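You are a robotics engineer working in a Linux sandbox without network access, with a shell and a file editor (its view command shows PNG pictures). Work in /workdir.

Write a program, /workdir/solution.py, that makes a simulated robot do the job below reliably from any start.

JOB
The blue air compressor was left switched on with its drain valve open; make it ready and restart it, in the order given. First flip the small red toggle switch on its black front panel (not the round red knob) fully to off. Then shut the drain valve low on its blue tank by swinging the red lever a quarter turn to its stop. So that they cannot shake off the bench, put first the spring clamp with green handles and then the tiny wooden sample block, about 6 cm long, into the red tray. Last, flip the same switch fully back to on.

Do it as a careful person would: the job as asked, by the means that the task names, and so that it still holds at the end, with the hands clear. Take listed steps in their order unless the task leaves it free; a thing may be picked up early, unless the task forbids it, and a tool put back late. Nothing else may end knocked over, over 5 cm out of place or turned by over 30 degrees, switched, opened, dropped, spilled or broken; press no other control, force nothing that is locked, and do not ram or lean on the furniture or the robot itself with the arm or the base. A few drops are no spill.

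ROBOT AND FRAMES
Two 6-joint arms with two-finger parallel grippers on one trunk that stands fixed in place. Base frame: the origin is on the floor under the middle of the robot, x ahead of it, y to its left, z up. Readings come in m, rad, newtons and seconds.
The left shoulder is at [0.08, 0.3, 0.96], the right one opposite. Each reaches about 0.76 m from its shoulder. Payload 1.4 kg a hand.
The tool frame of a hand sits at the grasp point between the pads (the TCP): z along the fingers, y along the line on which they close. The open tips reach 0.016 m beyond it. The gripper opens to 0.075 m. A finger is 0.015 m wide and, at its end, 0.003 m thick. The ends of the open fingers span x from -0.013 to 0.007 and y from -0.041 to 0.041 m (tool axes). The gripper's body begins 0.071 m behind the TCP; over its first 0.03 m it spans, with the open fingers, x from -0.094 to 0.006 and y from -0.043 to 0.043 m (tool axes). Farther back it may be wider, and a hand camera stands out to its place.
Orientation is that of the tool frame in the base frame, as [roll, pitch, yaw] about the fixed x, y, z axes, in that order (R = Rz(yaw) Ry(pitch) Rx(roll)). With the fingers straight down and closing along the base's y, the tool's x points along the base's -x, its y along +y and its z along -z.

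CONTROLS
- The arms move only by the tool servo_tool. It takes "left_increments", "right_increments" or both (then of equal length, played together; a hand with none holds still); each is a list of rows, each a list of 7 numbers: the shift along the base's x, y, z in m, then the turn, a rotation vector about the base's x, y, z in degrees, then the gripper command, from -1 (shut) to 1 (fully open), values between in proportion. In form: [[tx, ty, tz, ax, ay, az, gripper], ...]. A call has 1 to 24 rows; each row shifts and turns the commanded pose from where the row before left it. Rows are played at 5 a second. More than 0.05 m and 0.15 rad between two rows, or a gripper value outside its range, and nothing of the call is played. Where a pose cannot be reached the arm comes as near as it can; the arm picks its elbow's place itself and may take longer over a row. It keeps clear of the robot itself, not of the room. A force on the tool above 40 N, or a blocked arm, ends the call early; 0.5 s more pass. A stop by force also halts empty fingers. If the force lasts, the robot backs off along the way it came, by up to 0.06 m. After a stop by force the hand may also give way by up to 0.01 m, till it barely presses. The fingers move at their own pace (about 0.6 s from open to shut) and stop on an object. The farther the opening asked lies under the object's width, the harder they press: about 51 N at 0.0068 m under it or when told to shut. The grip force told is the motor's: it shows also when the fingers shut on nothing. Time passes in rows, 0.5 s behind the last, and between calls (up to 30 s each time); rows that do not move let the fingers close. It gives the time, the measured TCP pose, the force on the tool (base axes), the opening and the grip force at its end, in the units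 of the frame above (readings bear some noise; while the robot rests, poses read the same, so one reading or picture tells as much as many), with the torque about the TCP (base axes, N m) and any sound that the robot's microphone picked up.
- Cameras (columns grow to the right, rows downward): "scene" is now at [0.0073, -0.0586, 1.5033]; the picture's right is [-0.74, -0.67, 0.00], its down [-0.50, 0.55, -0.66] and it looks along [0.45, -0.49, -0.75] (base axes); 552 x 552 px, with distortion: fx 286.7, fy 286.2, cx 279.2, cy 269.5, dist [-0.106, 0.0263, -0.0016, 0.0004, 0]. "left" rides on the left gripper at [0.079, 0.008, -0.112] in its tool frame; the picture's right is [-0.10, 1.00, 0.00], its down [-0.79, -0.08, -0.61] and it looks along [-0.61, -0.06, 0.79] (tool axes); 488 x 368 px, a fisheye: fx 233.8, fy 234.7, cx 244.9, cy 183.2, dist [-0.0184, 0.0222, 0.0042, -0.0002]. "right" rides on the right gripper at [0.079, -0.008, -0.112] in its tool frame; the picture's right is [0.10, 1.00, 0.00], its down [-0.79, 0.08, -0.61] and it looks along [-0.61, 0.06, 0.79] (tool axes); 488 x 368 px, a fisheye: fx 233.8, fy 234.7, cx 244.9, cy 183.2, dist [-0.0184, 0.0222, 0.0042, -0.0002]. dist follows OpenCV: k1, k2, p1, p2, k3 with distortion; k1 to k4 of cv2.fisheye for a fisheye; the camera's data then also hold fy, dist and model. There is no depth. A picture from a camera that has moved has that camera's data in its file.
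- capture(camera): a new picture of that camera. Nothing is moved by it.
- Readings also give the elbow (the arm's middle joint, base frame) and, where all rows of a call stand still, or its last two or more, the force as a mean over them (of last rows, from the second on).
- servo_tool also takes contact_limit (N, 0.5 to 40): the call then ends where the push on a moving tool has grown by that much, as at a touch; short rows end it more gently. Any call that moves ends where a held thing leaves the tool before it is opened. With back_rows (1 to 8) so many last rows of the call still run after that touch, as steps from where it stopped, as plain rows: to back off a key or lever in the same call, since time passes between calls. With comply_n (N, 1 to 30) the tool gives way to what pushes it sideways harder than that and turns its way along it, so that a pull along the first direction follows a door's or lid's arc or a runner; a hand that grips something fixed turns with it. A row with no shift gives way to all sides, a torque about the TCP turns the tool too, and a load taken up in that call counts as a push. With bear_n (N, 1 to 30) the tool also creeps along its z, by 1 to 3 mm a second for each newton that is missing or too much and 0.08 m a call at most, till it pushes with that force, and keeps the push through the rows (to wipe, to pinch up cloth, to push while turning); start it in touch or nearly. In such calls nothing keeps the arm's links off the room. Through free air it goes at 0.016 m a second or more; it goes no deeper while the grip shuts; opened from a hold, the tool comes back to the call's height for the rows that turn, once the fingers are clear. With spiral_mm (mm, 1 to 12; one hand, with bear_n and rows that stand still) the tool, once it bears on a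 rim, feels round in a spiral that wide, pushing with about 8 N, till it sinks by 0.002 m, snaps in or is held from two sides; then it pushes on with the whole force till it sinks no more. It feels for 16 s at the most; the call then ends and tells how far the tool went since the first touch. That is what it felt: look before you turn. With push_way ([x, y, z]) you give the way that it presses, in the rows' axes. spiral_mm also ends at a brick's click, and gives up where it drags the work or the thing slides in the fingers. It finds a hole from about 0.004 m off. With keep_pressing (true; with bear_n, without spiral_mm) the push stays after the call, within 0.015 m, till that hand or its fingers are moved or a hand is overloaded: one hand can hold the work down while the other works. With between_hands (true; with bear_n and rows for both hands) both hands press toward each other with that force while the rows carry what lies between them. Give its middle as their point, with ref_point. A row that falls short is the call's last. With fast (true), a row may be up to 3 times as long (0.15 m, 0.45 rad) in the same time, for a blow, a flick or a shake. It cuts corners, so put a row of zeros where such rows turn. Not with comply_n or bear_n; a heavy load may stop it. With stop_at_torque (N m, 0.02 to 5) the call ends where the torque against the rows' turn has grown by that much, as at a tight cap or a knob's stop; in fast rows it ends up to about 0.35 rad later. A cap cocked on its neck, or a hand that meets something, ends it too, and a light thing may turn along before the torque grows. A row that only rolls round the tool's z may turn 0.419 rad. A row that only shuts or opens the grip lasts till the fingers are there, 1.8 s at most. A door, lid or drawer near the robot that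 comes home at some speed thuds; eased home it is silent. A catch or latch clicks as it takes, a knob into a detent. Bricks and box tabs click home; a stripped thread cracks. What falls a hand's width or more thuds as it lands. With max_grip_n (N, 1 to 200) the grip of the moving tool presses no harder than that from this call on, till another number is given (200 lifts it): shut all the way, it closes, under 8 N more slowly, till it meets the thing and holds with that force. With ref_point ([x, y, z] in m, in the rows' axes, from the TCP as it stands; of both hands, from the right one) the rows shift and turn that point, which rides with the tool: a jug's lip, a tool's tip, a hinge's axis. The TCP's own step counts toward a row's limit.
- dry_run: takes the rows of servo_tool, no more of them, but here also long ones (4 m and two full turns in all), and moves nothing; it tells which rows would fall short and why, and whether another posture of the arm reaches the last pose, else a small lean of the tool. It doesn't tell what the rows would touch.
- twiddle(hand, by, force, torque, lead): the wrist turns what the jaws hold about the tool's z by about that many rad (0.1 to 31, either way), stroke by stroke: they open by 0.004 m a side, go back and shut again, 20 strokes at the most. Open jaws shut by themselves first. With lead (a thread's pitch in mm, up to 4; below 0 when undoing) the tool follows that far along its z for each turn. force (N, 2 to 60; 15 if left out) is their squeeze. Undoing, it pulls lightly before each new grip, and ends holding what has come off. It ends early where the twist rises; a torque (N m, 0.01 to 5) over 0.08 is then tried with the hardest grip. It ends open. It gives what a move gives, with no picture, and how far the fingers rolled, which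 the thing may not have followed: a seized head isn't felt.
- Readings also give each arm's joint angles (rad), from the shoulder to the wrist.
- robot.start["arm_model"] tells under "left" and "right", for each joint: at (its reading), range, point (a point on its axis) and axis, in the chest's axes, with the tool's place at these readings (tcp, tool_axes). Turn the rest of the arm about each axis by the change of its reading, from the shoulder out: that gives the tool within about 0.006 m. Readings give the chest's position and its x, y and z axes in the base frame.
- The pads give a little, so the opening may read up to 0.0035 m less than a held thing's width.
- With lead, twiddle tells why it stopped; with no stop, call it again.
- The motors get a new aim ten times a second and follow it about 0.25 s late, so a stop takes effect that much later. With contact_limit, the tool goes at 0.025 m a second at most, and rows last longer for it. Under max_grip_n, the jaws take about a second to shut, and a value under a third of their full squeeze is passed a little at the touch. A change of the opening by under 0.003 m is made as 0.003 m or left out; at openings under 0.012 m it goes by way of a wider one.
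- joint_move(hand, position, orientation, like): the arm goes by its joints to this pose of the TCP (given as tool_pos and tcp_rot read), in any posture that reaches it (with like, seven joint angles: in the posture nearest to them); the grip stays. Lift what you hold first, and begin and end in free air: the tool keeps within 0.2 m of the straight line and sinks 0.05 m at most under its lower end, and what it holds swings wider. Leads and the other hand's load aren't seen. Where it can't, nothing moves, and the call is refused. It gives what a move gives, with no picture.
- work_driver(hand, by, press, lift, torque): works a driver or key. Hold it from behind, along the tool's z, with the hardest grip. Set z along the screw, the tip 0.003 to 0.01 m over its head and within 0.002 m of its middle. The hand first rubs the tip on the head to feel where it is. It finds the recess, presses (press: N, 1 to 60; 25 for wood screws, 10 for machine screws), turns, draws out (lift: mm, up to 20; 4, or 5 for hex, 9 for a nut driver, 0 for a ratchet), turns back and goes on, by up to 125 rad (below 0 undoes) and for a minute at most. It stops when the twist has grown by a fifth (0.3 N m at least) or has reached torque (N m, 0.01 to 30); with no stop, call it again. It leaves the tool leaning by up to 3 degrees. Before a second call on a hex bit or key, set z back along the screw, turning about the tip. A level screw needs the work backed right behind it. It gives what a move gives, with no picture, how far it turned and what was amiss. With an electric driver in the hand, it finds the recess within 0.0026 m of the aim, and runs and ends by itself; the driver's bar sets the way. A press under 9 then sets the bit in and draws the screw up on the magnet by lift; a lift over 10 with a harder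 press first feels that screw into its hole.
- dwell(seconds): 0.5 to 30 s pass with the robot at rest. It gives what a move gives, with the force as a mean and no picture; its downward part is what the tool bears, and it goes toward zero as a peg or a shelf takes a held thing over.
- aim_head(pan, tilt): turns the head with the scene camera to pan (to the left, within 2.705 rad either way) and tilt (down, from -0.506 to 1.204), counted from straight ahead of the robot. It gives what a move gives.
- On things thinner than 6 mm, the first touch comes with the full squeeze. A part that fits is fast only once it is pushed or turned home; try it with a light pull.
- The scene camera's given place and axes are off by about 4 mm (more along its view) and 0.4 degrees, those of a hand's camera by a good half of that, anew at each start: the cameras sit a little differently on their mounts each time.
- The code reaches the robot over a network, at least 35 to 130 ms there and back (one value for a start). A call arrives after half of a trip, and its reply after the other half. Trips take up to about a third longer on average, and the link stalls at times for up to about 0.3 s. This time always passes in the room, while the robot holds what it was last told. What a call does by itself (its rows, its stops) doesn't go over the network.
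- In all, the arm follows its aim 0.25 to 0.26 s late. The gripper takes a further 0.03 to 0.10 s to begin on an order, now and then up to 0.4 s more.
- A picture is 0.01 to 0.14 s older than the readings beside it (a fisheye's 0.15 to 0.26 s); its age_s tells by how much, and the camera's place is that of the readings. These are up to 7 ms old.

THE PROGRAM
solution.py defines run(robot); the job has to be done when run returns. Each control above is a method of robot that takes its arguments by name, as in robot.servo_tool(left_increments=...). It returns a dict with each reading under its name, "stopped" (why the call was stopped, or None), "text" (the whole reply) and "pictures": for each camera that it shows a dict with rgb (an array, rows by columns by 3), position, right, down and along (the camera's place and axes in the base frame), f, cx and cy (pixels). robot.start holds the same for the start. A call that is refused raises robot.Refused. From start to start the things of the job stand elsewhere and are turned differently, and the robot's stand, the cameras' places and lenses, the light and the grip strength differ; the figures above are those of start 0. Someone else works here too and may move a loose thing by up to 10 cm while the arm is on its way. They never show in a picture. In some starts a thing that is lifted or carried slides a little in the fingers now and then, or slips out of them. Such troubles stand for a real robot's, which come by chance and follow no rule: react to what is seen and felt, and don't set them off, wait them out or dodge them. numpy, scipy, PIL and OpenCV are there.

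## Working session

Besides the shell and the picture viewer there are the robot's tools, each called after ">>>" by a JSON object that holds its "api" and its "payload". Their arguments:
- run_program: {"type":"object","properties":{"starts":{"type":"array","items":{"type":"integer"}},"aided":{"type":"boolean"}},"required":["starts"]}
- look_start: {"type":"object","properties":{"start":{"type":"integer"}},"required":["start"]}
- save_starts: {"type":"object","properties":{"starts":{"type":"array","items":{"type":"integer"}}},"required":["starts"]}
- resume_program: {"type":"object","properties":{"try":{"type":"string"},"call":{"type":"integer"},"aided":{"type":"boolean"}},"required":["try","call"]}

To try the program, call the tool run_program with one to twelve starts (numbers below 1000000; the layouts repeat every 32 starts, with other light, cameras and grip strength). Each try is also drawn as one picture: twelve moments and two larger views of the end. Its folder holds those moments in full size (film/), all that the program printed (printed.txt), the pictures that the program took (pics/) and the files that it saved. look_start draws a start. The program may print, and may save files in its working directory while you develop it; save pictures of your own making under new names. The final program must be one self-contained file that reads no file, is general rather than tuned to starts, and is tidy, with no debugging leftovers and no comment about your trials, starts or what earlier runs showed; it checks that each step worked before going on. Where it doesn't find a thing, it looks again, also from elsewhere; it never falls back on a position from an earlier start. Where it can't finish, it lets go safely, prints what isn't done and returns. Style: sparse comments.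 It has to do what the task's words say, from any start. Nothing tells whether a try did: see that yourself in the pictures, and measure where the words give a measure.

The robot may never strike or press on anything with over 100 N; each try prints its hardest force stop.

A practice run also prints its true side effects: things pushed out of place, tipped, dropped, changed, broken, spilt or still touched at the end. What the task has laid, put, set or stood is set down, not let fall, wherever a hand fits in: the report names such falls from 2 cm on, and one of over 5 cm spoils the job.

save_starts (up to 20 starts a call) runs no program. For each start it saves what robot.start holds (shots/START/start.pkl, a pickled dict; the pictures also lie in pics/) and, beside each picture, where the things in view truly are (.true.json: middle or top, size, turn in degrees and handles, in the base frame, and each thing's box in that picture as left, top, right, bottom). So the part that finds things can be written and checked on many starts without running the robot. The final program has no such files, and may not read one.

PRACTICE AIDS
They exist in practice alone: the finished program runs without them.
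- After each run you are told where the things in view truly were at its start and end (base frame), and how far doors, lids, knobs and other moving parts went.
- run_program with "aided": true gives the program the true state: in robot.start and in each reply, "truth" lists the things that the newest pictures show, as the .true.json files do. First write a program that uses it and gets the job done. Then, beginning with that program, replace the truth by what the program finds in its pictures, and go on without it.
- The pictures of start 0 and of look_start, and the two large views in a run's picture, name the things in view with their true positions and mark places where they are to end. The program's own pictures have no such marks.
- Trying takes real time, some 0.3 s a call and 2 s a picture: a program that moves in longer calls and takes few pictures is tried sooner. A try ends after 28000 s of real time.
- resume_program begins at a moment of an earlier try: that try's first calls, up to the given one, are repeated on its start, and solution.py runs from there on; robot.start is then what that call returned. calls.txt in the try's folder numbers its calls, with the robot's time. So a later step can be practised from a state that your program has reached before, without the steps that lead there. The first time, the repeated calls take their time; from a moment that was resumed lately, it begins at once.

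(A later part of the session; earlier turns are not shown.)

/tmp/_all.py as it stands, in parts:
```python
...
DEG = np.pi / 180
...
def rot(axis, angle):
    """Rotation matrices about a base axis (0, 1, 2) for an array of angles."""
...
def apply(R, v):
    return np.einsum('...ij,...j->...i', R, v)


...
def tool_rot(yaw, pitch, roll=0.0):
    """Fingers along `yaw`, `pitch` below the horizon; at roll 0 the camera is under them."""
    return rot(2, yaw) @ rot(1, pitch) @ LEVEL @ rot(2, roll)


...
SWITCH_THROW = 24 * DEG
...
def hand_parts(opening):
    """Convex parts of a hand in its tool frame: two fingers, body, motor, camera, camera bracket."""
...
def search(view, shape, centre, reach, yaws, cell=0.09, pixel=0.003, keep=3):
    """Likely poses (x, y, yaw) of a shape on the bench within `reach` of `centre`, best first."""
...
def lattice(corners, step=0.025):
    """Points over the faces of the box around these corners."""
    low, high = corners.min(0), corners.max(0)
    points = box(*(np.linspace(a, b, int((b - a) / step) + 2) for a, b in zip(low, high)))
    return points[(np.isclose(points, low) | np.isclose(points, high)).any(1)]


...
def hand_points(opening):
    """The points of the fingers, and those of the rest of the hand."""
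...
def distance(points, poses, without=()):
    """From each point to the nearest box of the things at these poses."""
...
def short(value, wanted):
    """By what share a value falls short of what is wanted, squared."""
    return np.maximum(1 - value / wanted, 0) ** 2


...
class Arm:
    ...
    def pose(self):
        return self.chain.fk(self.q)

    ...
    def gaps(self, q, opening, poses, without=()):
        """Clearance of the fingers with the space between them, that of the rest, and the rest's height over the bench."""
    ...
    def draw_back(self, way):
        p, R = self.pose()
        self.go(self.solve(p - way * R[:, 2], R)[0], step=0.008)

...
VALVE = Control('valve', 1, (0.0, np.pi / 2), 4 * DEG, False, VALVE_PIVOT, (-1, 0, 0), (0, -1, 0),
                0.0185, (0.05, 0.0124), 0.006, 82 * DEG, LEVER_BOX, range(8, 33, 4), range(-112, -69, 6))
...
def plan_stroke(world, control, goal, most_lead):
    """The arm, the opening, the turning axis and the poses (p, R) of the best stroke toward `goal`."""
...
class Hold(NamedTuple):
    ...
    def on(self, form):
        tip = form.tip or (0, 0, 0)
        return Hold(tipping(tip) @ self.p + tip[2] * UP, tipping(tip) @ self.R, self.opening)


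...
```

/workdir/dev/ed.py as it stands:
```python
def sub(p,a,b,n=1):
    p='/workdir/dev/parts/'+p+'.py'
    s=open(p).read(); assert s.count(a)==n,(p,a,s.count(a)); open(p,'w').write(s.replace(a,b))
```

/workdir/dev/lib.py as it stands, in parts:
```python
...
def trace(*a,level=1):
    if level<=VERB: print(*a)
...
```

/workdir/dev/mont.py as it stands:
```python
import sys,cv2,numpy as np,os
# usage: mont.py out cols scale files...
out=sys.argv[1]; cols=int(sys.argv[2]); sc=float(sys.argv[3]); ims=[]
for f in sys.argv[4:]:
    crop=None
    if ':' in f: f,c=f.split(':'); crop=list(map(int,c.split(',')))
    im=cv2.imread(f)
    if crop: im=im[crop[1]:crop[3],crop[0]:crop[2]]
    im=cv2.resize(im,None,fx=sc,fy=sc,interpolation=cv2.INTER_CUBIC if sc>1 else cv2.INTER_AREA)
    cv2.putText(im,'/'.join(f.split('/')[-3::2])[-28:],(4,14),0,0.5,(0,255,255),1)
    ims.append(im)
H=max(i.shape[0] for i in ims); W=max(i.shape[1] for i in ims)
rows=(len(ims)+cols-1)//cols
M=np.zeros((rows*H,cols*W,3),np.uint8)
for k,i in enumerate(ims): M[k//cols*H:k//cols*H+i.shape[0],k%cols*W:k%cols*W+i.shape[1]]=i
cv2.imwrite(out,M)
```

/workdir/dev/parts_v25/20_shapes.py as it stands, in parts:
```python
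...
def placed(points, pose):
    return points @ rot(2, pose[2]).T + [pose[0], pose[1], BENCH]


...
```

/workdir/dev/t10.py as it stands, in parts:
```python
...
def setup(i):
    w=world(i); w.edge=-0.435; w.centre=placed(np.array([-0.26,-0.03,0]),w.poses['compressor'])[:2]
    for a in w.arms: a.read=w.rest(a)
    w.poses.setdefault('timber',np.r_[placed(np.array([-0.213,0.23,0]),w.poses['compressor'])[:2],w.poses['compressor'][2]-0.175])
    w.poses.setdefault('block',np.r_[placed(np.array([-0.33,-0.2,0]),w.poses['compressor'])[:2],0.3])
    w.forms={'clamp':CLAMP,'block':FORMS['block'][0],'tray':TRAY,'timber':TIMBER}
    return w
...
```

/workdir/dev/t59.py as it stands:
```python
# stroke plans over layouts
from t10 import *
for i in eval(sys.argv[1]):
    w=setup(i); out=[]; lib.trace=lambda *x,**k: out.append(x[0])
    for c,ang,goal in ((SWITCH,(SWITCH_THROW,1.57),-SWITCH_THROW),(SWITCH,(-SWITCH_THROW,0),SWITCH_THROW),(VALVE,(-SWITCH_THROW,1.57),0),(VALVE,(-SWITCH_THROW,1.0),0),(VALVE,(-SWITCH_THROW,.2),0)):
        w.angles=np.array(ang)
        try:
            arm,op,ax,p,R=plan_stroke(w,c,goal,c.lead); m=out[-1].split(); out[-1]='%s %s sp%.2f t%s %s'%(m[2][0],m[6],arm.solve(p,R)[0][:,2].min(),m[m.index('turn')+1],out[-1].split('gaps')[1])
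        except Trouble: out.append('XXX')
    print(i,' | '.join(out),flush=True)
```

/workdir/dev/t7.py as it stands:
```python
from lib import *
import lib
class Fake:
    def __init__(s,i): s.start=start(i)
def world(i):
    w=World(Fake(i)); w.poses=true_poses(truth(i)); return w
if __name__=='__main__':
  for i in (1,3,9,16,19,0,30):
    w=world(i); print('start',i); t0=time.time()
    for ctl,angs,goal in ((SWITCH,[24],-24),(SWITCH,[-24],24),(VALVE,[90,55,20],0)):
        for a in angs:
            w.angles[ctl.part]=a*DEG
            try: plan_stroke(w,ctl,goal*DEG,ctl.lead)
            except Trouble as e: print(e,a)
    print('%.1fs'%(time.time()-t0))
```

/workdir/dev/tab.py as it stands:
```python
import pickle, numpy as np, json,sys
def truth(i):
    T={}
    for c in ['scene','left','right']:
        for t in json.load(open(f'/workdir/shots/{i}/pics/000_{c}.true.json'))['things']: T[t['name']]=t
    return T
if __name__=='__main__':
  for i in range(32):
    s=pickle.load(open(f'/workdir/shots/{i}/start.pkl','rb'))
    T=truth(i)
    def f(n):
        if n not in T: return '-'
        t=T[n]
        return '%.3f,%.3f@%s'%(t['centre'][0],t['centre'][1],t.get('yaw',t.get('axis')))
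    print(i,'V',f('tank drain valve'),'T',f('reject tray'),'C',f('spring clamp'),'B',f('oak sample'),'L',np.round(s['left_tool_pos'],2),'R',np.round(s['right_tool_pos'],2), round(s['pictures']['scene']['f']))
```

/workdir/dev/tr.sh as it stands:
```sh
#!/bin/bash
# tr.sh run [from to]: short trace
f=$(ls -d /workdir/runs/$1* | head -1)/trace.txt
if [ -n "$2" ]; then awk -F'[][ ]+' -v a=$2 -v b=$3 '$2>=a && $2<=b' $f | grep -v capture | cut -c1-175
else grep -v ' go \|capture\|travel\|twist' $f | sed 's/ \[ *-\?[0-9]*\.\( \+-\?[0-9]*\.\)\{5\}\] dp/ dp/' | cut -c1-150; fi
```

View /workdir/runs/029_start135/film.png

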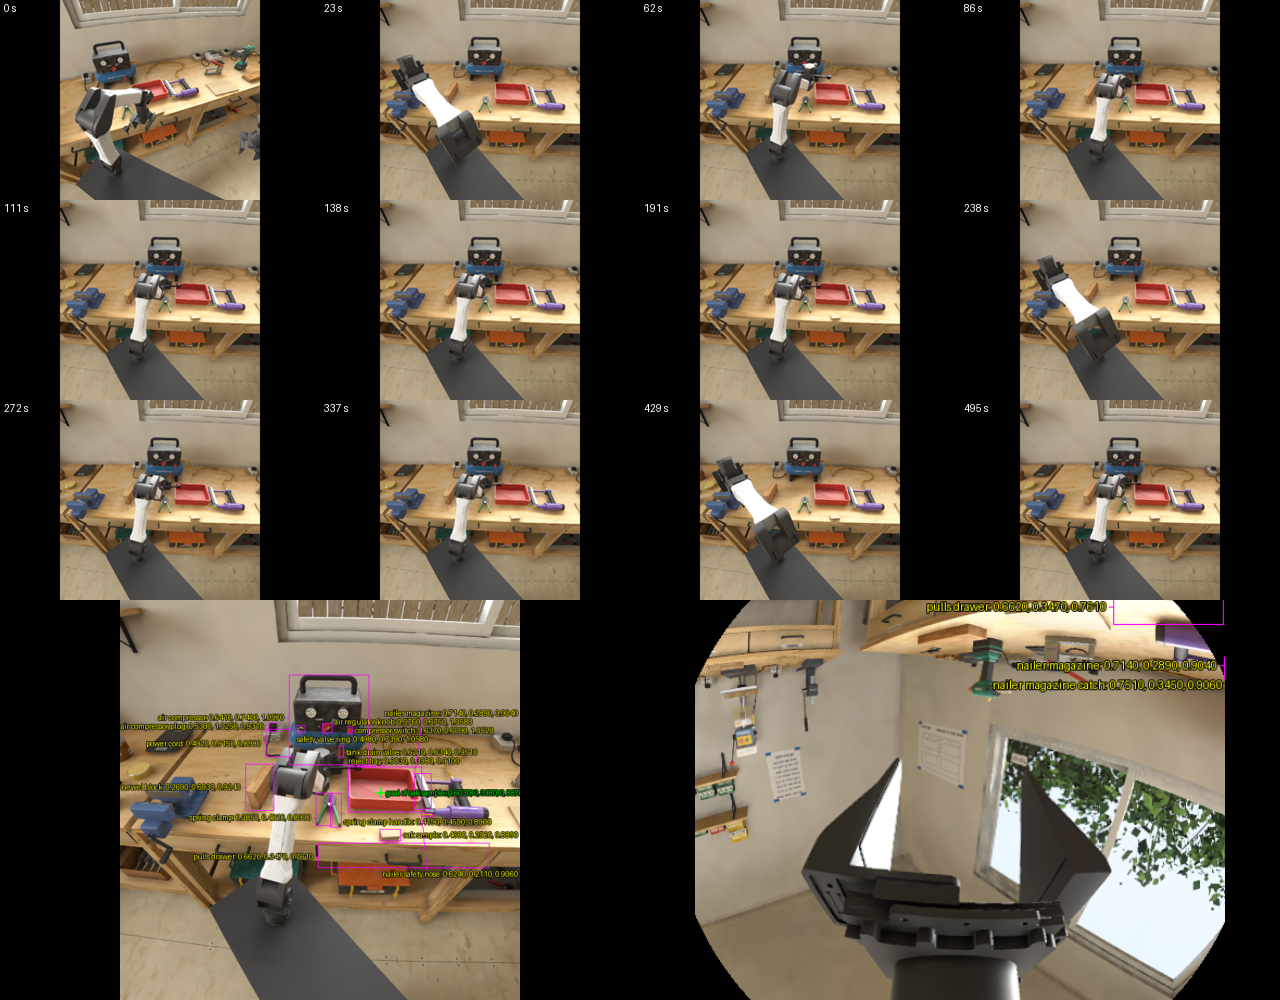

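```bash
cd /workdir && cat > /tmp/v2.py <<'EOF'
import sys; sys.path.insert(0,'/workdir/dev')
from lib import *
import re
c=VALVE; rows=[]
for f in sorted(glob.glob('/workdir/runs/02[3-9]_*/trace.txt')):
    cur=None; seen=set()
    for l in open(f):
        if 'stroke valve' in l:
            m=re.search(r'valve (\w+) from (\S+): .*ypr \[(.*?)\].*open (\S+)',l); ang=float(m[2]); ypr=tuple(int(float(x)) for x in m[3].split()); op=float(m[4])
            R=tool_rot(*np.array(ypr)*DEG); along=Rotation.from_rotvec(ang*DEG*np.array(c.axis)).apply(c.points)
            p=c.pivot+c.radius*along-R@[-0.002,0,c.pad]
            h=(p+np.vstack(hand_parts(op)[:2])@R.T)[:,2].min()*1000; cur=(f.split('/')[-2][9:],m[1][0],ang,ypr,op,h); last=None
        elif cur and ' go ' in l: last=l
        elif cur and ('BLOCKED' in l or 'pinched' in l or 'STOPPED' in l):
            m=re.search(r'\[(\s*-?[\d.]+\s+-?[\d.]+\s+-?[\d.]+\s*)\] \S+ deg.*lag \[(.*?)\]',last); lag=[float(x) for x in m[2].split()]
            k=(cur[3],round(cur[2]/10))
            if k not in seen: rows.append((cur[5],'B' if 'BLOCK' in l else 'S' if 'STOP' in l else 'ok',float(m[1].split()[2]),sum(lag[1:4]),cur))
            seen.add(k); cur=None
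rows.sort(key=lambda r:r[0])
H=np.array([r[0] for r in rows]); L=np.array([r[3] for r in rows])
for a,b in ((-9,3),(3,5),(5,7),(7,9),(9,12),(12,16),(16,50)):
    k=(H>=a)&(H<b); print(a,b,k.sum(),'lag>40:',(L[k]>40).sum(),'mean lag %.0f'%L[k].mean() if k.any() else '')
for r in rows:
    if r[1]!='ok' or r[3]>40: print('%.0f'%r[0],*r[1:4],r[4][:5])
EOF
python /tmp/v2.py; grep -n -B12 "BLOCKED" runs/029_start134/trace.txt | grep -v capture | cut -c1-180 | head -30
```

```text
-9 3 17 lag>40: 9 mean lag 55
3 5 2 lag>40: 1 mean lag 19
5 7 5 lag>40: 0 mean lag 17
7 9 21 lag>40: 1 mean lag 13
9 12 27 lag>40: 1 mean lag 9
12 16 27 lag>40: 0 mean lag 8
16 50 10 lag>40: 0 mean lag 10
1 B 6.0 110.0 ('56', 'l', 70.0, (-10, 8, -106), 0.073)
2 B 4.1 101.0 ('87', 'l', 11.0, (-15, 12, -100), 0.067)
2 ok 3.4 53.0 ('42', 'r', 87.0, (-10, 8, -106), 0.073)
2 ok 3.7 63.0 ('128', 'r', 87.0, (-10, 8, -106), 0.073)
2 B 6.8 96.0 ('135', 'l', 88.0, (-10, 8, -106), 0.073)
2 ok 3.6 51.0 ('148', 'l', 88.0, (-10, 8, -106), 0.073)
2 B 4.8 96.0 ('154', 'l', 88.0, (-10, 8, -106), 0.073)
2 B 6.7 100.0 ('139', 'l', 89.0, (-10, 8, -106), 0.073)
2 B 6.4 88.0 ('56', 'l', 72.0, (-10, 8, -106), 0.071)
4 ok 3.5 44.0 ('56', 'l', 44.0, (-10, 8, -100), 0.071)
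8 B -4.1 145.0 ('55', 'r', 89.0, (-5, 12, -106), 0.071)
8 S 0.4 -20.0 ('56', 'r', 89.0, (0, 12, -106), 0.071)
10 S -1.0 -20.0 ('87', 'l', 90.0, (-5, 8, -100), 0.071)
10 S -1.1 9.0 ('154', 'l', 52.0, (-10, 12, -100), 0.073)
11 B 10.2 116.0 ('134', 'l', 61.0, (-5, 12, -100), 0.073)
14 B -56.3 18.0 ('56', 'r', 81.0, (0, 12, -100), 0.071)
18 S -1.5 0.0 ('38', 'l', 52.0, (-10, 12, -94), 0.071)
54-[ 54  87.5]   go l 0 [ 0.6 -0.8  0.6] 0.1 deg moved [ -33. -158.  223.  -61.  -31.   -8.] lag [ -2. -20.  13. -12.  -4.  -5.]
55-[ 55  89.5]   go l 0 [-0.9  0.7 -1.4] 0.4 deg moved [ 110.    2.  200. -275.  275. -572.] lag [  4.  11.   8.  -7.   3. -11.]
57-[ 57  90.6] panel left [  3.  -4.  -9. -16.  14. -11.] dp [ 2. -1. 10.] angles [-24.2  61.1] true -24.0 61.7 [0.8 1.  0.9 0.9 1.  0.6 0.6] [1. 1.]
58-[ 57  90.6] stroke valve left from 61: cost 3.52 ypr [  -5.   12. -100.] sw 1 lead 52 turn 34 open 0.073 gaps [ 3. 14. 25.]
59-[ 57  90.6]  travel left 2 cost 1.21 margin 0.000
60-[ 58  93.5]   go l 0 [1.5 1.6 4.7] 0.9 deg moved [ -58.    9.  -23.   10. -149.  -47.] lag [ -6.  15. -10.  15.  -3.  -3.]
62-[ 60  94.6] panel left [  5.  -5.  -9. -15.   9.  -7.] dp [ 3.  1. 11.] angles [-25.3  61.9] true -24.0 61.7 [0.9 1.  0.9 1.  1.  0.6 0.6] [1. 1.]
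63-[ 61  96.0]   go l 0 [ 2.5 -0.3 11. ] 1.7 deg moved [   3.   78. -128.   31.    6.    6.] lag [ 4. 22. -3. 28.  6.  1.]
64-[ 62  97.0]   go l 1 [ 2.4  0.6 10.8] 1.5 deg moved [ 2. -2.  1.  2.  3.  1.] lag [ 2. 30. 18. 40.  6. -2.]
65-[ 63  98.0]   go l 2 [ 1.5 -2.7 10.2] 1.6 deg moved [-6.  3. -1. -3. -1.  0.] lag [-1. 36. 25. 55.  7. -7.]
66:[ 63  98.0] BLOCKED
68-[ 66 100.1] panel left [  3.  -8. -11.  -2.   2. -17.] dp [ 3.  1. 11.] angles [-25.6  61.7] true -24.0 61.7 [1.  1.  1.  0.7 0.8 0.5 0.6] [1. 1.]
69-[ 67 101.5]   go l 0 [ 1.2 -1.6 12.6] 1.7 deg moved [ 11.  15. -22.   4.  25.   8.] lag [ 5. 30. -2. 33.  3.  4.]
70-[ 68 102.5]   go l 0 [ 2.5 -1.2 12.7] 2.0 deg moved [  2.  22. -31.   3.  -5.  12.] lag [ 7. 37.  5. 51.  7. -5.]
71:[ 68 102.5] BLOCKED
72-[ 70 105.6]   go l 0 [-0.6 -0.1  0.7] 0.2 deg moved [ -15. -102.  156.  -51.  -12.   -4.] lag [ -5. -14.   9. -16.  -7.  -2.]
73-[ 70 105.6] stroke valve left from 62: cost 3.53 ypr [  -5.   12. -100.] sw 1 lead 53 turn 34 open 0.073 gaps [ 3. 14. 25.]
74-[ 71 107.8]  travel left 2 cost 1.01 margin 0.000
75-[ 72 109.1]   go l 0 [0.5 0.5 4.3] 0.3 deg moved [ -0. -15.  27.  20.  -9.  -9.] lag [-0. -7. 13. 17. -1. -6.]
77-[ 74 110.2] panel left [  4.  -5.  -8. -14.   9.  -9.] dp [ 3. -0. 10.] angles [-24.4  61.8] true -24.0 61.7 [0.9 1.  0.9 1.  0.9 0.6 0.6] [1. 1.]
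78-[ 75 111.6]   go l 0 [0.5 0.5 9.5] 1.4 deg moved [   5.   74. -121.   32.   -9.   -5.] lag [  5.  36.  -7.  36.   3. -13.]
79-[ 76 112.6]   go l 1 [2.7 0.2 9.5] 1.4 deg moved [  2.   7. -11.   3.   7.  -1.] lag [  3.  40.   2.  48.   3. -18.]
80-[ 77 113.6]   go l 2 [2.8 0.3 9.4] 1.6 deg moved [-1.  2.  1. -4. -5. -4.] lag [  3.  43.  20.  64.   7. -19.]
81:[ 77 113.6] BLOCKED
83-[ 80 115.8] panel left [  1.  -6.  -9.  -9.   2. -16.] dp [ 2. -0. 11.] angles [-24.9  61.6] true -24.0 61.7 [1.  1.  1.  0.7 0.8 0.5 0.6] [1. 1.]
84-[ 81 117.1]   go l 0 [ 2.  -1.3 11.2] 1.9 deg moved [  9.  16. -21.   2.  23.  19.] lag [ 6. 41.  4. 51.  5. -7.]
85:[ 81 117.1] BLOCKED
```

```bash
cd /workdir && dev/tr.sh 029_start134 81 112 | cut -c1-160; cd runs/029_start134 && python ../../dev/mont.py /tmp/a.png 3 1.0 fit_060_panel.jpg fit_066_panel.jpg fit_080_panel.jpg
```

```text
[ 81 117.1]   go l 0 [ 2.  -1.3 11.2] 1.9 deg moved [  9.  16. -21.   2.  23.  19.] lag [ 6. 41.  4. 51.  5. -7.]
[ 81 117.1] BLOCKED
[ 83 120.0]   go l 0 [-0.6 -0.3 -2.4] 0.6 deg moved [-14. -94. 154. -52.  -8.  -9.] lag [ -6. -14.  10. -16.  -8.  -3.]
[ 83 120.0] stroke valve left from 62: cost 3.53 ypr [  -5.   12. -100.] sw 1 lead 52 turn 34 open 0.073 gaps [ 3. 14. 25.]
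[ 84 122.1]  travel left 2 cost 0.97 margin 0.000
[ 85 123.4]   go l 0 [ -1.5   2.2 -20. ] 2.5 deg moved [ 1. 29.  7. 37. -6. -8.] lag [-4.  9.  7. 13. -3. -2.]
[ 87 124.5] panel left [  2.  -8.  -9.  -9.   6. -16.] dp [ 3. -1. 11.] angles [-27.5  60.7] true -24.0 61.7 [1.  1.  1.  0.7 0.9 0.8 0.6] [1. 1.]
[ 88 125.9]   go l 0 [ -2.3   0.8 -13.4] 2.0 deg moved [  11.   69. -125.   46.   10.    5.] lag [ 3. 11. -8.  4. -3.  3.]
[ 89 126.9]   go l 1 [ 1.2  0.6 -2. ] 0.2 deg moved [ -1.  -3. -10. -23.  -8.   1.] lag [  3. -21.  -4.  -8.  -2.   3.]
[ 91 128.1] panel left [ -0.  -6.  -8.  -7.   3. -18.] dp [ 2. -1. 10.] angles [-25.4  61.2] true -24.0 61.7 [1.  1.  1.  0.7 0.9 0.5 0.6] [1. 1.]
[ 92 129.4]   go l 0 [ 0.2  0.4 -1.5] 0.4 deg moved [  7.   8. -24.  18.  11.   5.] lag [ 5. 15. -3.  7.  5.  5.]
[ 93 130.6]   go l 0 [-1.  -0.7 -4.6] 0.8 deg moved [  3.  19. -23.  11.  13.   1.] lag [ 4. 12. -5.  4. -2.  4.]
[ 94 131.6]   go l 1 [ 0.2 -0.4 -0.3] 0.3 deg moved [-0. -3. -3. -6. -5.  4.] lag [  4. -19.  -4. -11.  -4.  -1.]
[ 95 134.4]   go l 0 [-1.3  0.5 -0.7] 0.2 deg moved [  10.   63. -101.   40.   10.   -6.] lag [  4.  17. -12.   9.  -2.  -1.]
[ 96 135.4]   go l 0 [ 0.4  0.4 -2. ] 0.3 deg moved [ -0.   7. -11.   7.  -3.  -0.] lag [ 3. 14. -9.  3. -3.  4.]
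[ 97 137.2] pinched 0.0144 force [-4.7  0.7  0.1]
[ 98 138.2]   twist 0.056 width 0.0143 lag [ -2.  -9. -20.  28.  -1.  58.] [-7.   1.1  0.1]
[ 99 139.2]   twist 0.051 width 0.0143 lag [ -2.  -8. -25.  36.   2.  52.] [-10.9   2.4   0.2]
[100 140.2]   twist 0.088 width 0.0146 lag [ -3.  -6. -30.  39.  -2.  90.] [-11.1   3.5  -0.4]
[101 141.2]   twist 0.126 width 0.0156 lag [ -8.  -1. -34.  36. -11. 128.] [-14.3   5.8  -0.6]
[104 145.5]   go l 0 [-0.  -0.4  0.2] 0.2 deg moved [ -23. -157.  233.  -76.  -20.   -4.] lag [ -5. -18.   9.  -9.  -5.  -6.]
[105 146.9]   go l 0 [-0.5  1.5  0.7] 0.4 deg moved [   5.  -20.   85. -132.   -3. -236.] lag [  4. -12.   5. -15.  -0.  -3.]
[107 148.0] panel left [ 1. -7. -8. -9. 10. -5.] dp [ 2. -1. 10.] angles [-24.   -1.6] true -24.0 -0.0 [0.9 1.  0.9 1.  1.  0.6 0.6] [1.  0.9]
[107 148.0]  travel left 4 cost 0.80 margin 0.000
[109 156.5]   go l 0 [-1.4  0.9  2.5] 0.7 deg moved [ 1163. -1131.    77.  1065.   252.  1779.] lag [ -7.  13.   2.   0. -11.  11.]
[112 158.8] spot tray [0.65 0.   0.   0.  ] off 6 -2 -0
[112 158.8] spot block [1. 1. 1. 1.] off 5 -6 3
[112 158.8] spot clamp [0.93 0.   0.   0.  ] off 6 1 -0
[112 158.8] carry clamp left cost 4.32 pick 1.88 lay 2.44 (best 2.35) lean -24 tilt 0 width 0.009  
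[112 158.8]  travel left 2 cost 0.11 margin 0.046
```

View /tmp/a.png

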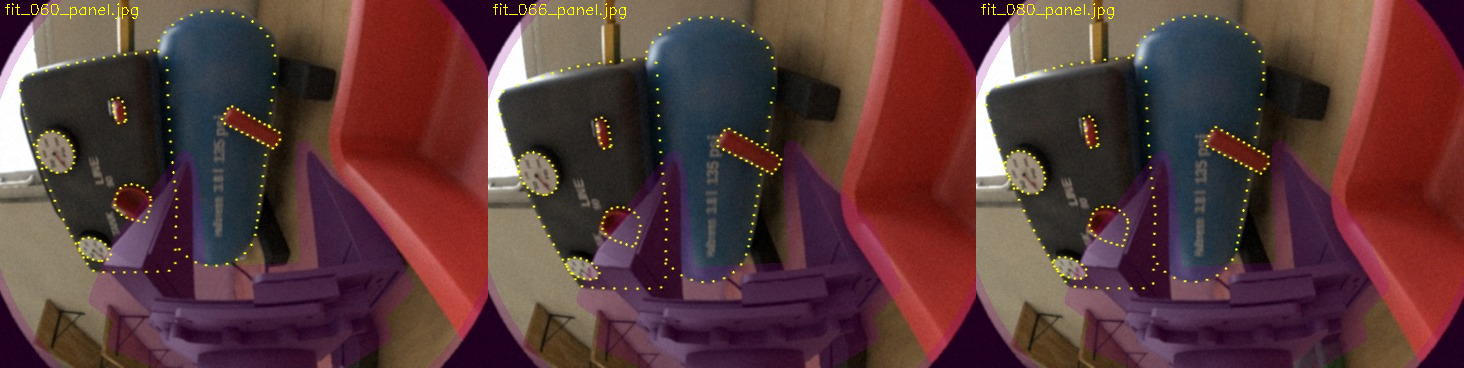

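```bash
cd /workdir/dev && cat > /tmp/h2.py <<'EOF'
import sys; sys.path.insert(0,'/workdir/dev')
from t10 import *
c=VALVE
w=setup(6); pose=w.poses['compressor']; F=rot(2,pose[2])
def fingerpts(op):
    st=hand_parts(op)[0].reshape(4,4,3); st=st.copy(); st[3,:,2]=-0.07
    rings=np.vstack([np.linspace(a,b,8) for a,b in zip(st[:3],st[1:])])
    f=np.vstack([np.linspace(rings[:,0],rings[:,2],9).reshape(-1,3),np.linspace(rings[:,1],rings[:,3],9).reshape(-1,3)])
    return np.vstack([f,f*[1,-1,1]])
for ypr,ang in (((-5,12,-100),61),((-10,12,-100),55),((0,12,-100),90),((-5,12,-106),89),((-10,8,-100),90),((-10,12,-94),15),((-10,12,-100),90),((-15,12,-100),90)):
    R=F@tool_rot(*np.array(ypr)*DEG); along=F@Rotation.from_rotvec(ang*DEG*np.array(c.axis)).apply(c.points)
    p=placed(c.pivot,pose)+c.radius*along-R@[-0.002,0,c.pad]
    f,r=hand_points(0.073)
    print(ypr,ang,*['| b%d f%.0f r%.0f F%.0f'%(b*1000,*(distance(p-b*R[:,2]+pts@R.T,{'tray':w.poses['tray']}).min()*1000 for pts in (f,r,fingerpts(0.073)))) for b in (0,.015,.03,.045,.055)])
print((w.poses['tray']-pose)[:2]@F[:2,:2],(w.poses['tray']-pose)[2]/DEG)
w=setup(9); pose=w.poses['compressor']; F=rot(2,pose[2]);print((w.poses['tray']-pose)[:2]@F[:2,:2],(w.poses['tray']-pose)[2]/DEG)
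EOF
python /tmp/h2.py; grep -n "TRAY_TOP *=" parts/*.py; grep -n -B2 -A12 "^TRAY " parts/20_shapes.py | cut -c1-160 | head -30
```

```text
(-5, 12, -100) 61 | b0 f32 r15 F11 | b15 f19 r15 F11 | b30 f11 r16 F12 | b45 f12 r18 F12 | b55 f13 r18 F13
(-10, 12, -100) 55 | b0 f32 r20 F17 | b15 f21 r22 F17 | b30 f18 r25 F18 | b45 f19 r27 F18 | b55 f19 r29 F19
(0, 12, -100) 90 | b0 f34 r15 F13 | b15 f21 r15 F12 | b30 f13 r15 F12 | b45 f13 r15 F12 | b55 f13 r15 F12
(-5, 12, -106) 89 | b0 f33 r19 F14 | b15 f21 r19 F14 | b30 f15 r21 F15 | b45 f16 r22 F16 | b55 f17 r23 F17
(-10, 8, -100) 90 | b0 f40 r27 F27 | b15 f31 r28 F27 | b30 f28 r28 F28 | b45 f29 r29 F29 | b55 f29 r30 F29
(-10, 12, -94) 15 | b0 f32 r17 F16 | b15 f21 r19 F16 | b30 f16 r22 F16 | b45 f16 r25 F16 | b55 f16 r26 F16
(-10, 12, -100) 90 | b0 f38 r31 F27 | b15 f30 r33 F27 | b30 f28 r35 F28 | b45 f29 r38 F29 | b55 f29 r40 F29
(-15, 12, -100) 90 | b0 f41 r30 F34 | b15 f36 r33 F35 | b30 f36 r36 F35 | b45 f37 r39 F36 | b55 f37 r41 F37
[-0.187 -0.215] 90.0
[-0.187 -0.215] 90.0
90-
91-TRAY_HALF, TRAY_FLOOR_HALF, TRAY_TOP, TRAY_FLOOR = (0.1244, 0.0893), (0.1188, 0.084), 0.0605, 0.004
92:TRAY = Thing('tray', [('rosy', np.vstack([prism(rounded(*TRAY_HALF, 0.016), (TRAY_TOP - 0.004, TRAY_TOP)),
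93-                                          prism(rounded(*TRAY_FLOOR_HALF, 0.012), (0.0015,))]))], 1, np.pi, 0.006)
94-TIMBER = Thing('timber', [('brown', box((-0.08, 0.08), (-0.019, 0.019), (0, 0.089)))], 1, np.pi, 0.005)
95-
96-# The clamp's frame lies at its pivot, x toward the jaws. It is taken by the head or by one handle, so that it stays shut.
97-HEAD = prism([(x, s * y) for x, y in ((-0.001, 0.019), (0.037, 0.022), (0.062, 0.008)) for s in (-1, 1)], (0.001, 0.019))
98-HANDLE = prism([(0, 0.010), (0, 0.020), (-0.086, 0.035), (-0.085, 0.043)], (0.002, 0.018))
99-CLAMP = Thing('clamp', [('dark', HEAD), ('green', HANDLE), ('green', HANDLE * [1, -1, 1])], 3, 2 * np.pi, 0.004,
100-              (Grip((0.013, 0, 0.01), 0.0, 0.041),
101-               *(Grip((-0.047, s * 0.028, 0.01), -s * 15.5 * DEG, 0.009, 1.5, (0.0,)) for s in (-1, 1))))
102-CLAMP_ON_EDGE = CLAMP._replace(
103-    shape=[(channel, corners - [0.002, -0.01, 0]) for channel, corners in CLAMP.tipped((9.8 * DEG, np.pi / 2, 0.028)).shape],
104-    grips=(Grip((0.016, 0, 0.026), 0.0, 0.019), Grip((-0.035, 0, 0.055), 0.0, 0.016)))
```

```bash
cd /workdir/dev && cp -r parts parts_v26 && (timeout 560 python t10.py "range(16)" > /tmp/t10_old_a.txt 2>&1 & timeout 560 python t10.py "range(16,32)" > /tmp/t10_old_b.txt 2>&1; wait); cat t58.py | head -30; cat /tmp/t10_old_a.txt /tmp/t10_old_b.txt | cut -c1-170
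```

```text
# feasibility of block picks close to the tray, with noise
from t10 import *
lib.VERB=0; rng=np.random.default_rng(int(sys.argv[2]))
for i in eval(sys.argv[1]):
    w=setup(i); T=dict(w.poses); del w.poses['clamp']; print(i,[np.round(a.chain.links,3) for a in w.arms][0] if i==6 else '',end=' ')
    opts=ways(w,w.forms['block']); out=[]
    for k in range(20):
        while True:
            pose=T['block']+(rng.normal(size=3)*[.005,.005,.03] if k<0 else np.r_[rng.uniform(-.1,.1,2),rng.uniform(0,3.14)])
            pts=placed(lattice(w.forms['block'].corners(),.008),pose); g=distance(pts,{'tray':T['tray']}).min()
            if k<0 or (-0.004<g<0.003 and not w.in_tray(pose) and w.from_edge(pose)>.02): break
        w.poses['block']=pose; s=''
        for w.setbacks in range(3):
            c=[o.pick(w)[0] for o in opts]; j=int(np.argmin(c))
            if c[j]<np.inf: break
        out.append('g%.0f:%s'%(g*1000,'X' if c[j]==np.inf else '%d/%.1f/%.0f'%(w.setbacks,c[j],opts[j].grip.width*1000)))
    print(' '.join(out),flush=True)
0  | c r pick 0.3 lean 8/0 w41 gap 20 f 12 r 23 | b r pick 0.2 lean 8/0 w30 gap 20 f 12 r 31 look 0.68 13.9s
1  | c l pick 1.2 lean -32/11 w41 gap 30 f 34 r 34 | b l pick 0.7 lean -16/0 w59 gap 14 f 11 r 27 look 1.07 11.6s
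2  | c r pick 1.9 lean -32/-11 w41 gap 23 f 29 r 28 | b r pick 1.2 lean -8/0 w59 gap 21 f 16 r 33 look 0.89 11.3s
3  | c r pick 1.8 lean -32/11 w41 gap 22 f 11 r 23 | b r pick 0.8 lean -24/0 w59 gap 24 f 16 r 25 look 0.83 11.5s
4  | c l pick 1.9 lean -40/11 w41 gap 23 f 28 r 26 | b l pick 0.9 lean -24/0 w59 gap 21 f 7 r 22 look 0.92 12.4s
5  | c l pick 1.9 lean -24/0 w9 gap 20 f 15 r 22 | b l pick 1.5 lean -32/0 w30 gap 19 f 6 r 17 look 1.07 9.7s
6  | c l pick 1.9 lean -24/0 w9 gap 23 f 32 r 26 | b r pick 2.5 lean -8/0 w59 gap 21 f 19 r 33 look 0.83 14.6s
7  | c l pick 0.8 lean 0/-11 w41 gap 25 f 20 r 25 | b l pick 0.4 lean -24/0 w30 gap 18 f 6 r 23 look 0.82 9.2s
8  | c l pick 0.2 lean -8/0 w41 RELAY | c r pick 0.9 lean -16/-11 w41 gap 21 f 32 r 40 | b r pick 0.7 lean -8/0 w59 gap 21 f 20 r 33 look 0.83 16.5s
9  | c r pick 1.0 lean -24/-11 w41 gap 22 f 15 r 32 | b r pick 0.2 lean -8/0 w30 gap 20 f 11 r 29 look 0.82 12.8s
10  | c r pick 0.2 lean -8/0 w41 gap 23 f 21 r 36 | b r pick 1.1 lean -32/0 w30 RELAY | b r pick 0.6 lean 0/0 w59 gap 21 f 16 r 41 look 0.66 18.8s
11  | c l pick 1.9 lean -24/0 w9 gap 20 f 15 r 22 | b r pick 1.1 lean -24/0 w30 gap 19 f 13 r 22 look 1.07 11.8s
12  | c l pick 0.9 lean -24/-11 w41 gap 20 f 10 r 29 | b l pick 0.5 lean -24/0 w30 gap 19 f 15 r 25 look 0.82 9.7s
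13  | c r pick 1.5 lean -24/11 w41 gap 20 f 16 r 23 | b r pick 3.1 lean -16/0 w30 gap 19 f 14 r 27 look 0.82 13.3s
14  | c r pick 2.0 lean -24/0 w9 gap 20 f 15 r 22 | b r pick 0.2 lean -8/0 w30 gap 19 f 15 r 30 look 0.83 12.3s
15  | c r pick 1.5 lean -32/-11 w41 gap 21 f 29 r 17 | b r pick 0.7 lean -8/0 w59 gap 21 f 19 r 33 look 0.89 12.8s
16  | c r pick 0.3 lean -16/0 w41 gap 23 f 21 r 34 | b r pick 0.7 lean -16/0 w59 gap 21 f 13 r 27 look 0.76 13.6s
17  | c l pick 0.8 lean 0/11 w41 gap 20 f 13 r 41 | b l pick 0.7 lean -32/0 w30 gap 28 f 16 r 20 look 0.86 12.8s
18  | c r pick 1.9 lean -24/0 w9 gap 28 f 24 r 23 | b r pick 0.7 lean -8/0 w59 gap 21 f 15 r 33 look 0.79 16.5s
19  | c r pick 1.9 lean -24/0 w9 gap 20 f 32 r 26 | b r pick 0.2 lean 8/0 w30 gap 22 f 12 r 31 look 0.65 16.3s
20  | c l pick 1.9 lean -24/0 w9 gap 20 f 15 r 22 | b r pick 0.9 lean -24/0 w30 gap 19 f 13 r 22 look 1.07 12.2s
21  | c l pick 0.2 lean -8/0 w41 RELAY | c r pick 0.3 lean -16/0 w41 gap 23 f 21 r 34 | b r pick 0.9 lean 0/0 w59 gap 21 f 10 r 39 look 0.65 21.5s
22  | c r pick 2.3 lean -32/0 w9 gap 20 f 29 r 19 | b r pick 0.4 lean -24/0 w30 gap 18 f 13 r 22 look 0.89 12.6s
23  | c r pick 1.5 lean -24/-11 w41 gap 22 f 15 r 32 | b r pick 0.2 lean -8/0 w30 gap 20 f 11 r 29 look 0.82 13.3s
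24  | c r pick 1.0 lean -24/11 w41 gap 20 f 16 r 23 | b r pick 0.9 lean -16/0 w30 gap 21 f 13 r 27 look 0.82 12.3s
25  | c l pick 0.3 lean -16/0 w41 RELAY | c r pick 1.0 lean -24/-11 w41 gap 23 f 31 r 31 | b r pick 0.7 lean -8/0 w59 gap 21 f 13 r 33 look 0.89 16.9s
26  | c l pick 2.2 lean -32/0 w9 gap 20 f 29 r 19 | b l pick 1.1 lean -32/0 w59 gap 20 f 14 r 17 look 1.07 11.2s
27  | c l pick 0.7 lean 24/0 w41 RELAY | c r pick 0.8 lean 0/-11 w41 gap 20 f 18 r 28 | b r pick 0.4 lean -24/0 w30 gap 19 f 13 r 22 look 0.82 17.7s
28  | c l pick 0.4 lean -24/0 w41 RELAY | c r pick 0.9 lean -16/-11 w41 gap 23 f 32 r 38 | b r pick 0.7 lean -8/0 w59 gap 21 f 8 r 33 look 0.89 17.1s
29  | c l pick 0.8 lean 0/0 w41 RELAY | c l pick 1.9 lean -24/0 w9 gap 20 f 15 r 22 | b r pick 0.4 lean -24/0 w30 gap 19 f 13 r 22 look 1.07 17.0s
30  | c l pick 0.4 lean -24/0 w41 RELAY | c r pick 0.8 lean -8/-11 w41 gap 20 f 16 r 41 | b r pick 0.9 lean -16/0 w30 gap 21 f 13 r 27 look 0.83 17.9s
31  | c l pick 0.5 lean -24/0 w41 RELAY | c r pick 1.0 lean -24/-11 w41 gap 20 f 13 r 19 | b r pick 1.4 lean -32/0 w59 gap 24 f 16 r 17 look 0.83 16.3s
```

```bash
cd /workdir/dev && cat > e7.py <<'EOF'
from ed import sub
sub('40_room', '''    """The points of the fingers, and those of the rest of the hand."""''', '''    """The points of the fingers, and those of the rest of the hand, from the fingers' thick roots on."""''')
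sub('40_room', """    return np.vstack([finger, finger * [1, -1, 1]]), np.vstack([lattice(part) for part in rest])
""", """    root = np.linspace(stations[2, 1], stations[2, 3], 6)
    return np.vstack([finger, finger * [1, -1, 1]]), np.vstack([root, root * [1, -1, 1], *map(lattice, rest)])
""")
sub('70_controls', '''def plan_stroke(world, control, goal, most_lead):
    """The arm, the opening, the turning axis and the poses (p, R) of the best stroke toward `goal`."""
''', '''def plan_stroke(world, control, goal, most_lead, blocked):
    """The arm, opening, turning axis and poses (p, R) of the best stroke toward `goal`, unlike those that were blocked."""
''')
sub('70_controls', """    dislike = 3 * askew ** 2 + (yaw * DEG) ** 2 + 0.2 * swivel
""", """    dislike = 3 * askew ** 2 + (yaw * DEG) ** 2 + 0.2 * swivel
    dislike += sum(short(Rotation.from_matrix(R @ other.T).magnitude(), 0.25) for other in blocked)
""")
sub('70_controls', """    opening = min(0.074, np.dot(control.size, [np.sin(lead.max()), np.cos(lead.max())]) + 0.022)
""", """    openings = np.minimum(0.074, np.c_[np.sin(lead), np.cos(lead)] @ control.size + 0.022)
""")
sub('70_controls', """        fingers, rest, height = np.minimum(*(arm.gaps(j[fine], opening, world.poses, [control.box]) for j in (q, back)))
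""", """        fingers, rest, height = np.min([arm.gaps(j[fine], openings.max(), world.poses, [control.box])
                                        for j in (q, (q + back) / 2, back)], 0)
""")
sub('70_controls', """(rest > 0.004) & (height > 0.012), 0, np.inf)
        cost[fine] += 3 * short(rest, 0.025) + 2 * short(height, 0.04) +""", """(rest > 0.004) & (height > 0.006), 0, np.inf)
        cost[fine] += 3 * short(rest, 0.02) + 3 * short(height, 0.022) +""")
sub('70_controls', """            best = cost[k, last], arm, opening, axis,""", """            opening = openings[k]  # dev
            best = cost[k, last], arm, openings[k], axis,""")
sub('70_controls', """    twist_limit, most_lead = 0.125, control.lead
""", """    twist_limit, most_lead, blocked = 0.125, control.lead, []
""")
sub('70_controls', """plan_stroke(world, control, goal, most_lead)

""", """plan_stroke(world, control, goal, most_lead, blocked)

""")
sub('70_controls', """            arm.draw_back(0.03)
            continue
""", """            arm.draw_back(0.03)
            blocked.append(axes[0])
            continue
""")
EOF
python e7.py && sed -i 's/goal,c.lead)/goal,c.lead,[])/' t59.py && python - <<'EOF'
import sys; sys.path.insert(0,'.')
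from lib import *
print(hand_parts(0.07)[0].reshape(4,4,3)[2])
EOF
cat > t62.py <<'EOF'
# valve stroke sequences over layouts
from t10 import *
for i in eval(sys.argv[1]):
    w=setup(i); out=[]; lib.trace=lambda *x,**k: out.append(x[0]); t0=time.time()
    for ang in (90,75,60,45,30,12,2):
        w.angles=np.array((-SWITCH_THROW,ang*DEG))
        try:
            plan_stroke(w,VALVE,0,VALVE.lead,[]); s=out[-1]; m=s.split(); ypr=','.join(x[:-1] for x in s.split('[')[1].split(']')[0].split())
            out[-1]='%s %s t%s g%s'%(m[2][0],ypr,m[m.index('turn')+1],'/'.join(x[:-1] for x in s.split('[')[2].split(']')[0].split()))
        except Trouble: out.append('XXX')
    print(i,' | '.join(out),'%.1f'%((time.time()-t0)/7),flush=True)
EOF
(timeout 560 python t62.py "range(16)" > /tmp/a.txt 2>&1 & timeout 560 python t62.py "range(16,32)" > /tmp/b.txt 2>&1; wait); cat /tmp/a.txt /tmp/b.txt
```

```text
[[-0.08   0.035 -0.055]
 [-0.08   0.057 -0.055]
 [ 0.007  0.035 -0.055]
 [ 0.007  0.057 -0.055]]
0 r -10,12,-100 t46 g3/14/13 | r -5,12,-100 t46 g3/12/13 | r -10,12,-94 t29 g3/15/19 | r -10,12,-94 t23 g4/14/19 | r -10,16,-82 t23 g3/12/25 | r -10,16,-82 t11 g4/13/24 | r -10,16,-88 t11 g6/12/26 1.1
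1 l -10,12,-100 t46 g3/14/13 | l -5,12,-100 t46 g3/12/13 | l -10,12,-94 t29 g3/15/19 | l -10,12,-94 t23 g4/14/19 | l -10,16,-82 t23 g3/12/25 | l -10,16,-82 t11 g4/12/24 | l -10,16,-88 t11 g6/12/26 1.0
2 l -10,12,-100 t46 g3/14/13 | l -5,12,-100 t46 g3/12/13 | l -10,12,-94 t29 g3/15/19 | l -10,12,-94 t23 g4/14/19 | l -10,16,-82 t23 g3/12/25 | l -10,16,-82 t11 g4/12/24 | l -10,16,-88 t11 g6/12/26 0.8
3 l -10,12,-100 t46 g3/14/13 | l -5,12,-100 t46 g3/12/13 | l -10,12,-94 t29 g3/15/19 | l -10,12,-94 t23 g4/14/19 | l -10,16,-82 t23 g3/12/25 | l -10,16,-82 t11 g4/12/24 | l -10,16,-88 t11 g6/12/26 0.9
4 l -10,12,-100 t46 g3/14/13 | l -5,12,-100 t46 g3/12/13 | l -10,12,-94 t29 g3/15/19 | l -10,12,-94 t23 g4/14/19 | l -10,16,-82 t23 g3/12/25 | l -10,16,-82 t11 g4/12/24 | l -10,16,-88 t11 g6/12/26 1.1
5 l -10,12,-100 t46 g3/14/13 | l -5,12,-100 t46 g3/12/13 | l -10,12,-94 t29 g3/15/19 | l -10,12,-88 t23 g4/11/22 | l -10,16,-82 t23 g3/12/25 | l -10,16,-82 t11 g4/12/24 | l -10,16,-88 t11 g6/12/26 1.1
6 l 0,16,-100 t57 g1/14/18 | l -10,12,-94 t40 g3/12/19 | l -5,12,-94 t40 g3/10/19 | l -10,12,-88 t23 g4/11/22 | l -10,16,-82 t23 g3/12/25 | l -10,16,-82 t11 g4/12/24 | l -10,16,-88 t11 g6/12/26 1.4
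7 l -10,12,-100 t46 g3/14/13 | l -5,12,-100 t46 g3/12/13 | l -10,12,-94 t29 g3/15/19 | l -10,12,-94 t23 g4/14/19 | l -10,16,-82 t23 g3/12/25 | l -10,16,-82 t11 g4/13/24 | l -10,16,-88 t11 g6/12/26 1.0
8 l -10,12,-100 t46 g3/14/13 | l -5,12,-100 t46 g3/12/13 | l -10,12,-94 t29 g3/15/19 | l -10,12,-94 t23 g4/14/19 | l -10,16,-82 t23 g3/12/25 | l -10,16,-82 t11 g4/12/24 | l -10,16,-88 t11 g6/12/26 0.8
9 r 0,12,-100 t46 g4/10/13 | r -5,12,-100 t40 g4/9/13 | r -5,12,-100 t40 g4/9/13 | r -5,12,-94 t17 g5/14/19 | r -5,16,-88 t29 g3/10/18 | r -5,16,-88 t11 g5/13/25 | r -5,16,-88 t11 g6/10/26 0.8
10 r -10,12,-100 t46 g3/14/13 | r -5,12,-100 t46 g3/12/13 | r -10,12,-94 t29 g3/15/19 | r -10,12,-94 t23 g4/14/19 | r -10,16,-82 t23 g3/12/25 | r -10,16,-82 t11 g4/13/24 | r -10,16,-88 t11 g6/12/26 1.2
11 l -10,12,-100 t46 g3/14/13 | l -5,12,-100 t46 g3/12/13 | l -10,12,-94 t29 g3/15/19 | l -10,12,-94 t23 g4/14/19 | l -10,16,-82 t23 g3/12/25 | l -10,16,-82 t11 g4/12/24 | l -10,16,-88 t11 g6/12/26 1.1
12 l -10,12,-100 t46 g3/14/13 | l -5,12,-100 t46 g3/12/13 | l -10,12,-94 t29 g3/15/19 | l -10,12,-94 t23 g4/14/19 | l -10,16,-82 t23 g3/12/25 | l -10,16,-82 t11 g4/13/24 | l -10,16,-88 t11 g6/12/26 1.0
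13 r 0,12,-100 t46 g4/10/13 | r -5,12,-100 t40 g4/9/13 | r -5,12,-100 t40 g4/9/13 | r -5,12,-94 t17 g5/14/19 | r -5,16,-88 t29 g3/10/18 | r -5,16,-88 t11 g5/13/25 | r -5,16,-88 t11 g6/10/26 0.8
14 l -10,12,-100 t46 g3/14/13 | l -5,12,-100 t46 g3/12/13 | l -10,12,-94 t29 g3/15/19 | l -10,12,-94 t23 g4/14/19 | l -10,16,-82 t23 g3/12/25 | l -10,16,-82 t11 g4/12/24 | l -10,16,-88 t11 g6/12/26 0.9
15 l -10,12,-100 t46 g3/14/13 | l -5,12,-100 t46 g3/12/13 | l -10,12,-94 t29 g3/15/19 | l -10,12,-94 t23 g4/14/19 | l -10,16,-82 t23 g3/12/25 | l -10,16,-82 t11 g4/12/24 | l -10,16,-88 t11 g6/12/26 0.8
16 r 15,16,-106 t17 g3/15/12 | r -20,8,-88 t46 g6/8/17 | r -20,8,-82 t40 g7/10/12 | r -20,8,-82 t34 g7/10/12 | l -20,8,-82 t29 g8/12/13 | r -20,12,-76 t23 g7/13/13 | r -20,16,-70 t17 g7/12/17 1.4
17 l -10,12,-100 t46 g3/14/13 | l -5,12,-100 t46 g3/12/13 | l -10,12,-94 t29 g3/15/19 | l -10,12,-94 t23 g4/14/19 | l -15,12,-94 t34 g4/7/19 | l -10,16,-82 t11 g4/13/24 | l -10,20,-76 t17 g3/12/25 1.1
18 l -10,12,-100 t46 g3/14/13 | l -5,12,-100 t46 g3/12/13 | l -10,12,-94 t29 g3/15/19 | l -10,12,-94 t23 g4/14/19 | l -10,16,-82 t23 g3/12/25 | l -10,16,-82 t11 g4/12/24 | l -10,16,-88 t11 g6/12/26 1.6
19 l -10,12,-100 t46 g3/14/13 | l -5,12,-100 t46 g3/12/13 | l -10,12,-94 t29 g3/15/19 | r -10,12,-94 t23 g4/14/19 | l -10,16,-82 t23 g3/12/25 | l -10,16,-82 t11 g4/12/24 | l -10,16,-88 t11 g6/12/26 1.7
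20 l -10,12,-100 t46 g3/14/13 | l -5,12,-100 t46 g3/12/13 | l -10,12,-94 t29 g3/15/19 | l -10,12,-94 t23 g4/14/19 | l -10,16,-82 t23 g3/12/25 | l -10,16,-82 t11 g4/12/24 | l -10,16,-88 t11 g6/12/26 1.3
21 l 0,12,-100 t46 g4/10/13 | l -10,12,-94 t40 g3/12/19 | l -10,12,-94 t29 g3/15/19 | l -10,12,-94 t23 g4/14/19 | l -10,16,-82 t23 g3/12/25 | l -10,16,-82 t11 g4/12/24 | l -10,16,-88 t11 g6/12/26 1.6
22 l -10,12,-100 t46 g3/14/13 | l -5,12,-100 t46 g3/12/13 | l -10,12,-94 t29 g3/15/19 | l -10,12,-94 t23 g4/14/19 | l -10,16,-82 t23 g3/12/25 | l -10,16,-82 t11 g4/12/24 | l -10,16,-88 t11 g6/12/26 0.8
23 r 0,12,-100 t46 g4/10/13 | r -5,12,-100 t40 g4/9/13 | r -5,12,-100 t40 g4/9/13 | r -5,12,-94 t17 g5/14/19 | r -5,16,-88 t29 g3/10/18 | r -5,16,-88 t11 g5/13/25 | r -5,16,-88 t11 g6/10/26 0.8
24 r 0,12,-100 t46 g4/10/13 | r -5,12,-100 t40 g4/9/13 | r -5,12,-100 t40 g4/9/13 | r -5,12,-94 t17 g5/14/19 | r -5,16,-88 t29 g3/10/18 | r -5,16,-88 t11 g5/13/25 | r -5,16,-88 t11 g6/10/26 0.8
25 l -10,12,-100 t46 g3/14/13 | l -5,12,-100 t46 g3/12/13 | l -10,12,-94 t29 g3/15/19 | l -10,12,-94 t23 g4/14/19 | l -10,16,-82 t23 g3/12/25 | l -10,16,-82 t11 g4/12/24 | l -10,16,-88 t11 g6/12/26 1.0
26 l -10,12,-100 t46 g3/14/13 | l -5,12,-100 t46 g3/12/13 | l -10,12,-94 t29 g3/15/19 | l -10,12,-94 t23 g4/14/19 | l -10,16,-82 t23 g3/12/25 | l -10,16,-82 t11 g4/12/24 | l -10,16,-88 t11 g6/12/26 1.0
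27 r 0,12,-100 t46 g4/10/13 | r -5,12,-100 t40 g4/9/13 | r -5,12,-100 t40 g4/9/13 | r -5,12,-94 t17 g5/14/19 | r -5,16,-88 t29 g3/10/18 | r -5,16,-88 t11 g5/13/25 | r -5,16,-88 t11 g6/10/26 0.7
28 l -10,12,-100 t46 g3/14/13 | l -5,12,-100 t46 g3/12/13 | l -10,12,-94 t29 g3/15/19 | l -10,12,-94 t23 g4/14/19 | l -10,16,-82 t23 g3/12/25 | l -10,16,-82 t11 g4/12/24 | l -10,16,-88 t11 g6/12/26 0.8
29 l -10,12,-100 t46 g3/14/13 | l -5,12,-100 t46 g3/12/13 | l -10,12,-94 t29 g3/15/19 | l -10,12,-94 t23 g4/14/19 | l -10,16,-82 t23 g3/12/25 | l -10,16,-82 t11 g4/12/24 | l -10,16,-88 t11 g6/12/26 1.0
30 l -10,8,-100 t52 g5/6/8 | l -15,8,-94 t40 g5/8/15 | l -15,8,-94 t40 g5/9/14 | l -15,8,-94 t40 g6/7/14 | l -15,12,-88 t34 g4/9/20 | l -15,16,-76 t17 g5/10/23 | l -15,16,-76 t17 g5/7/20 0.8
31 l -5,12,-100 t40 g4/11/13 | l -5,12,-100 t46 g3/12/13 | l -5,12,-94 t34 g4/12/19 | l -10,12,-88 t23 g4/11/22 | l -10,16,-82 t23 g3/12/25 | l -10,16,-82 t11 g4/12/24 | l -10,16,-88 t11 g6/12/26 0.8
```

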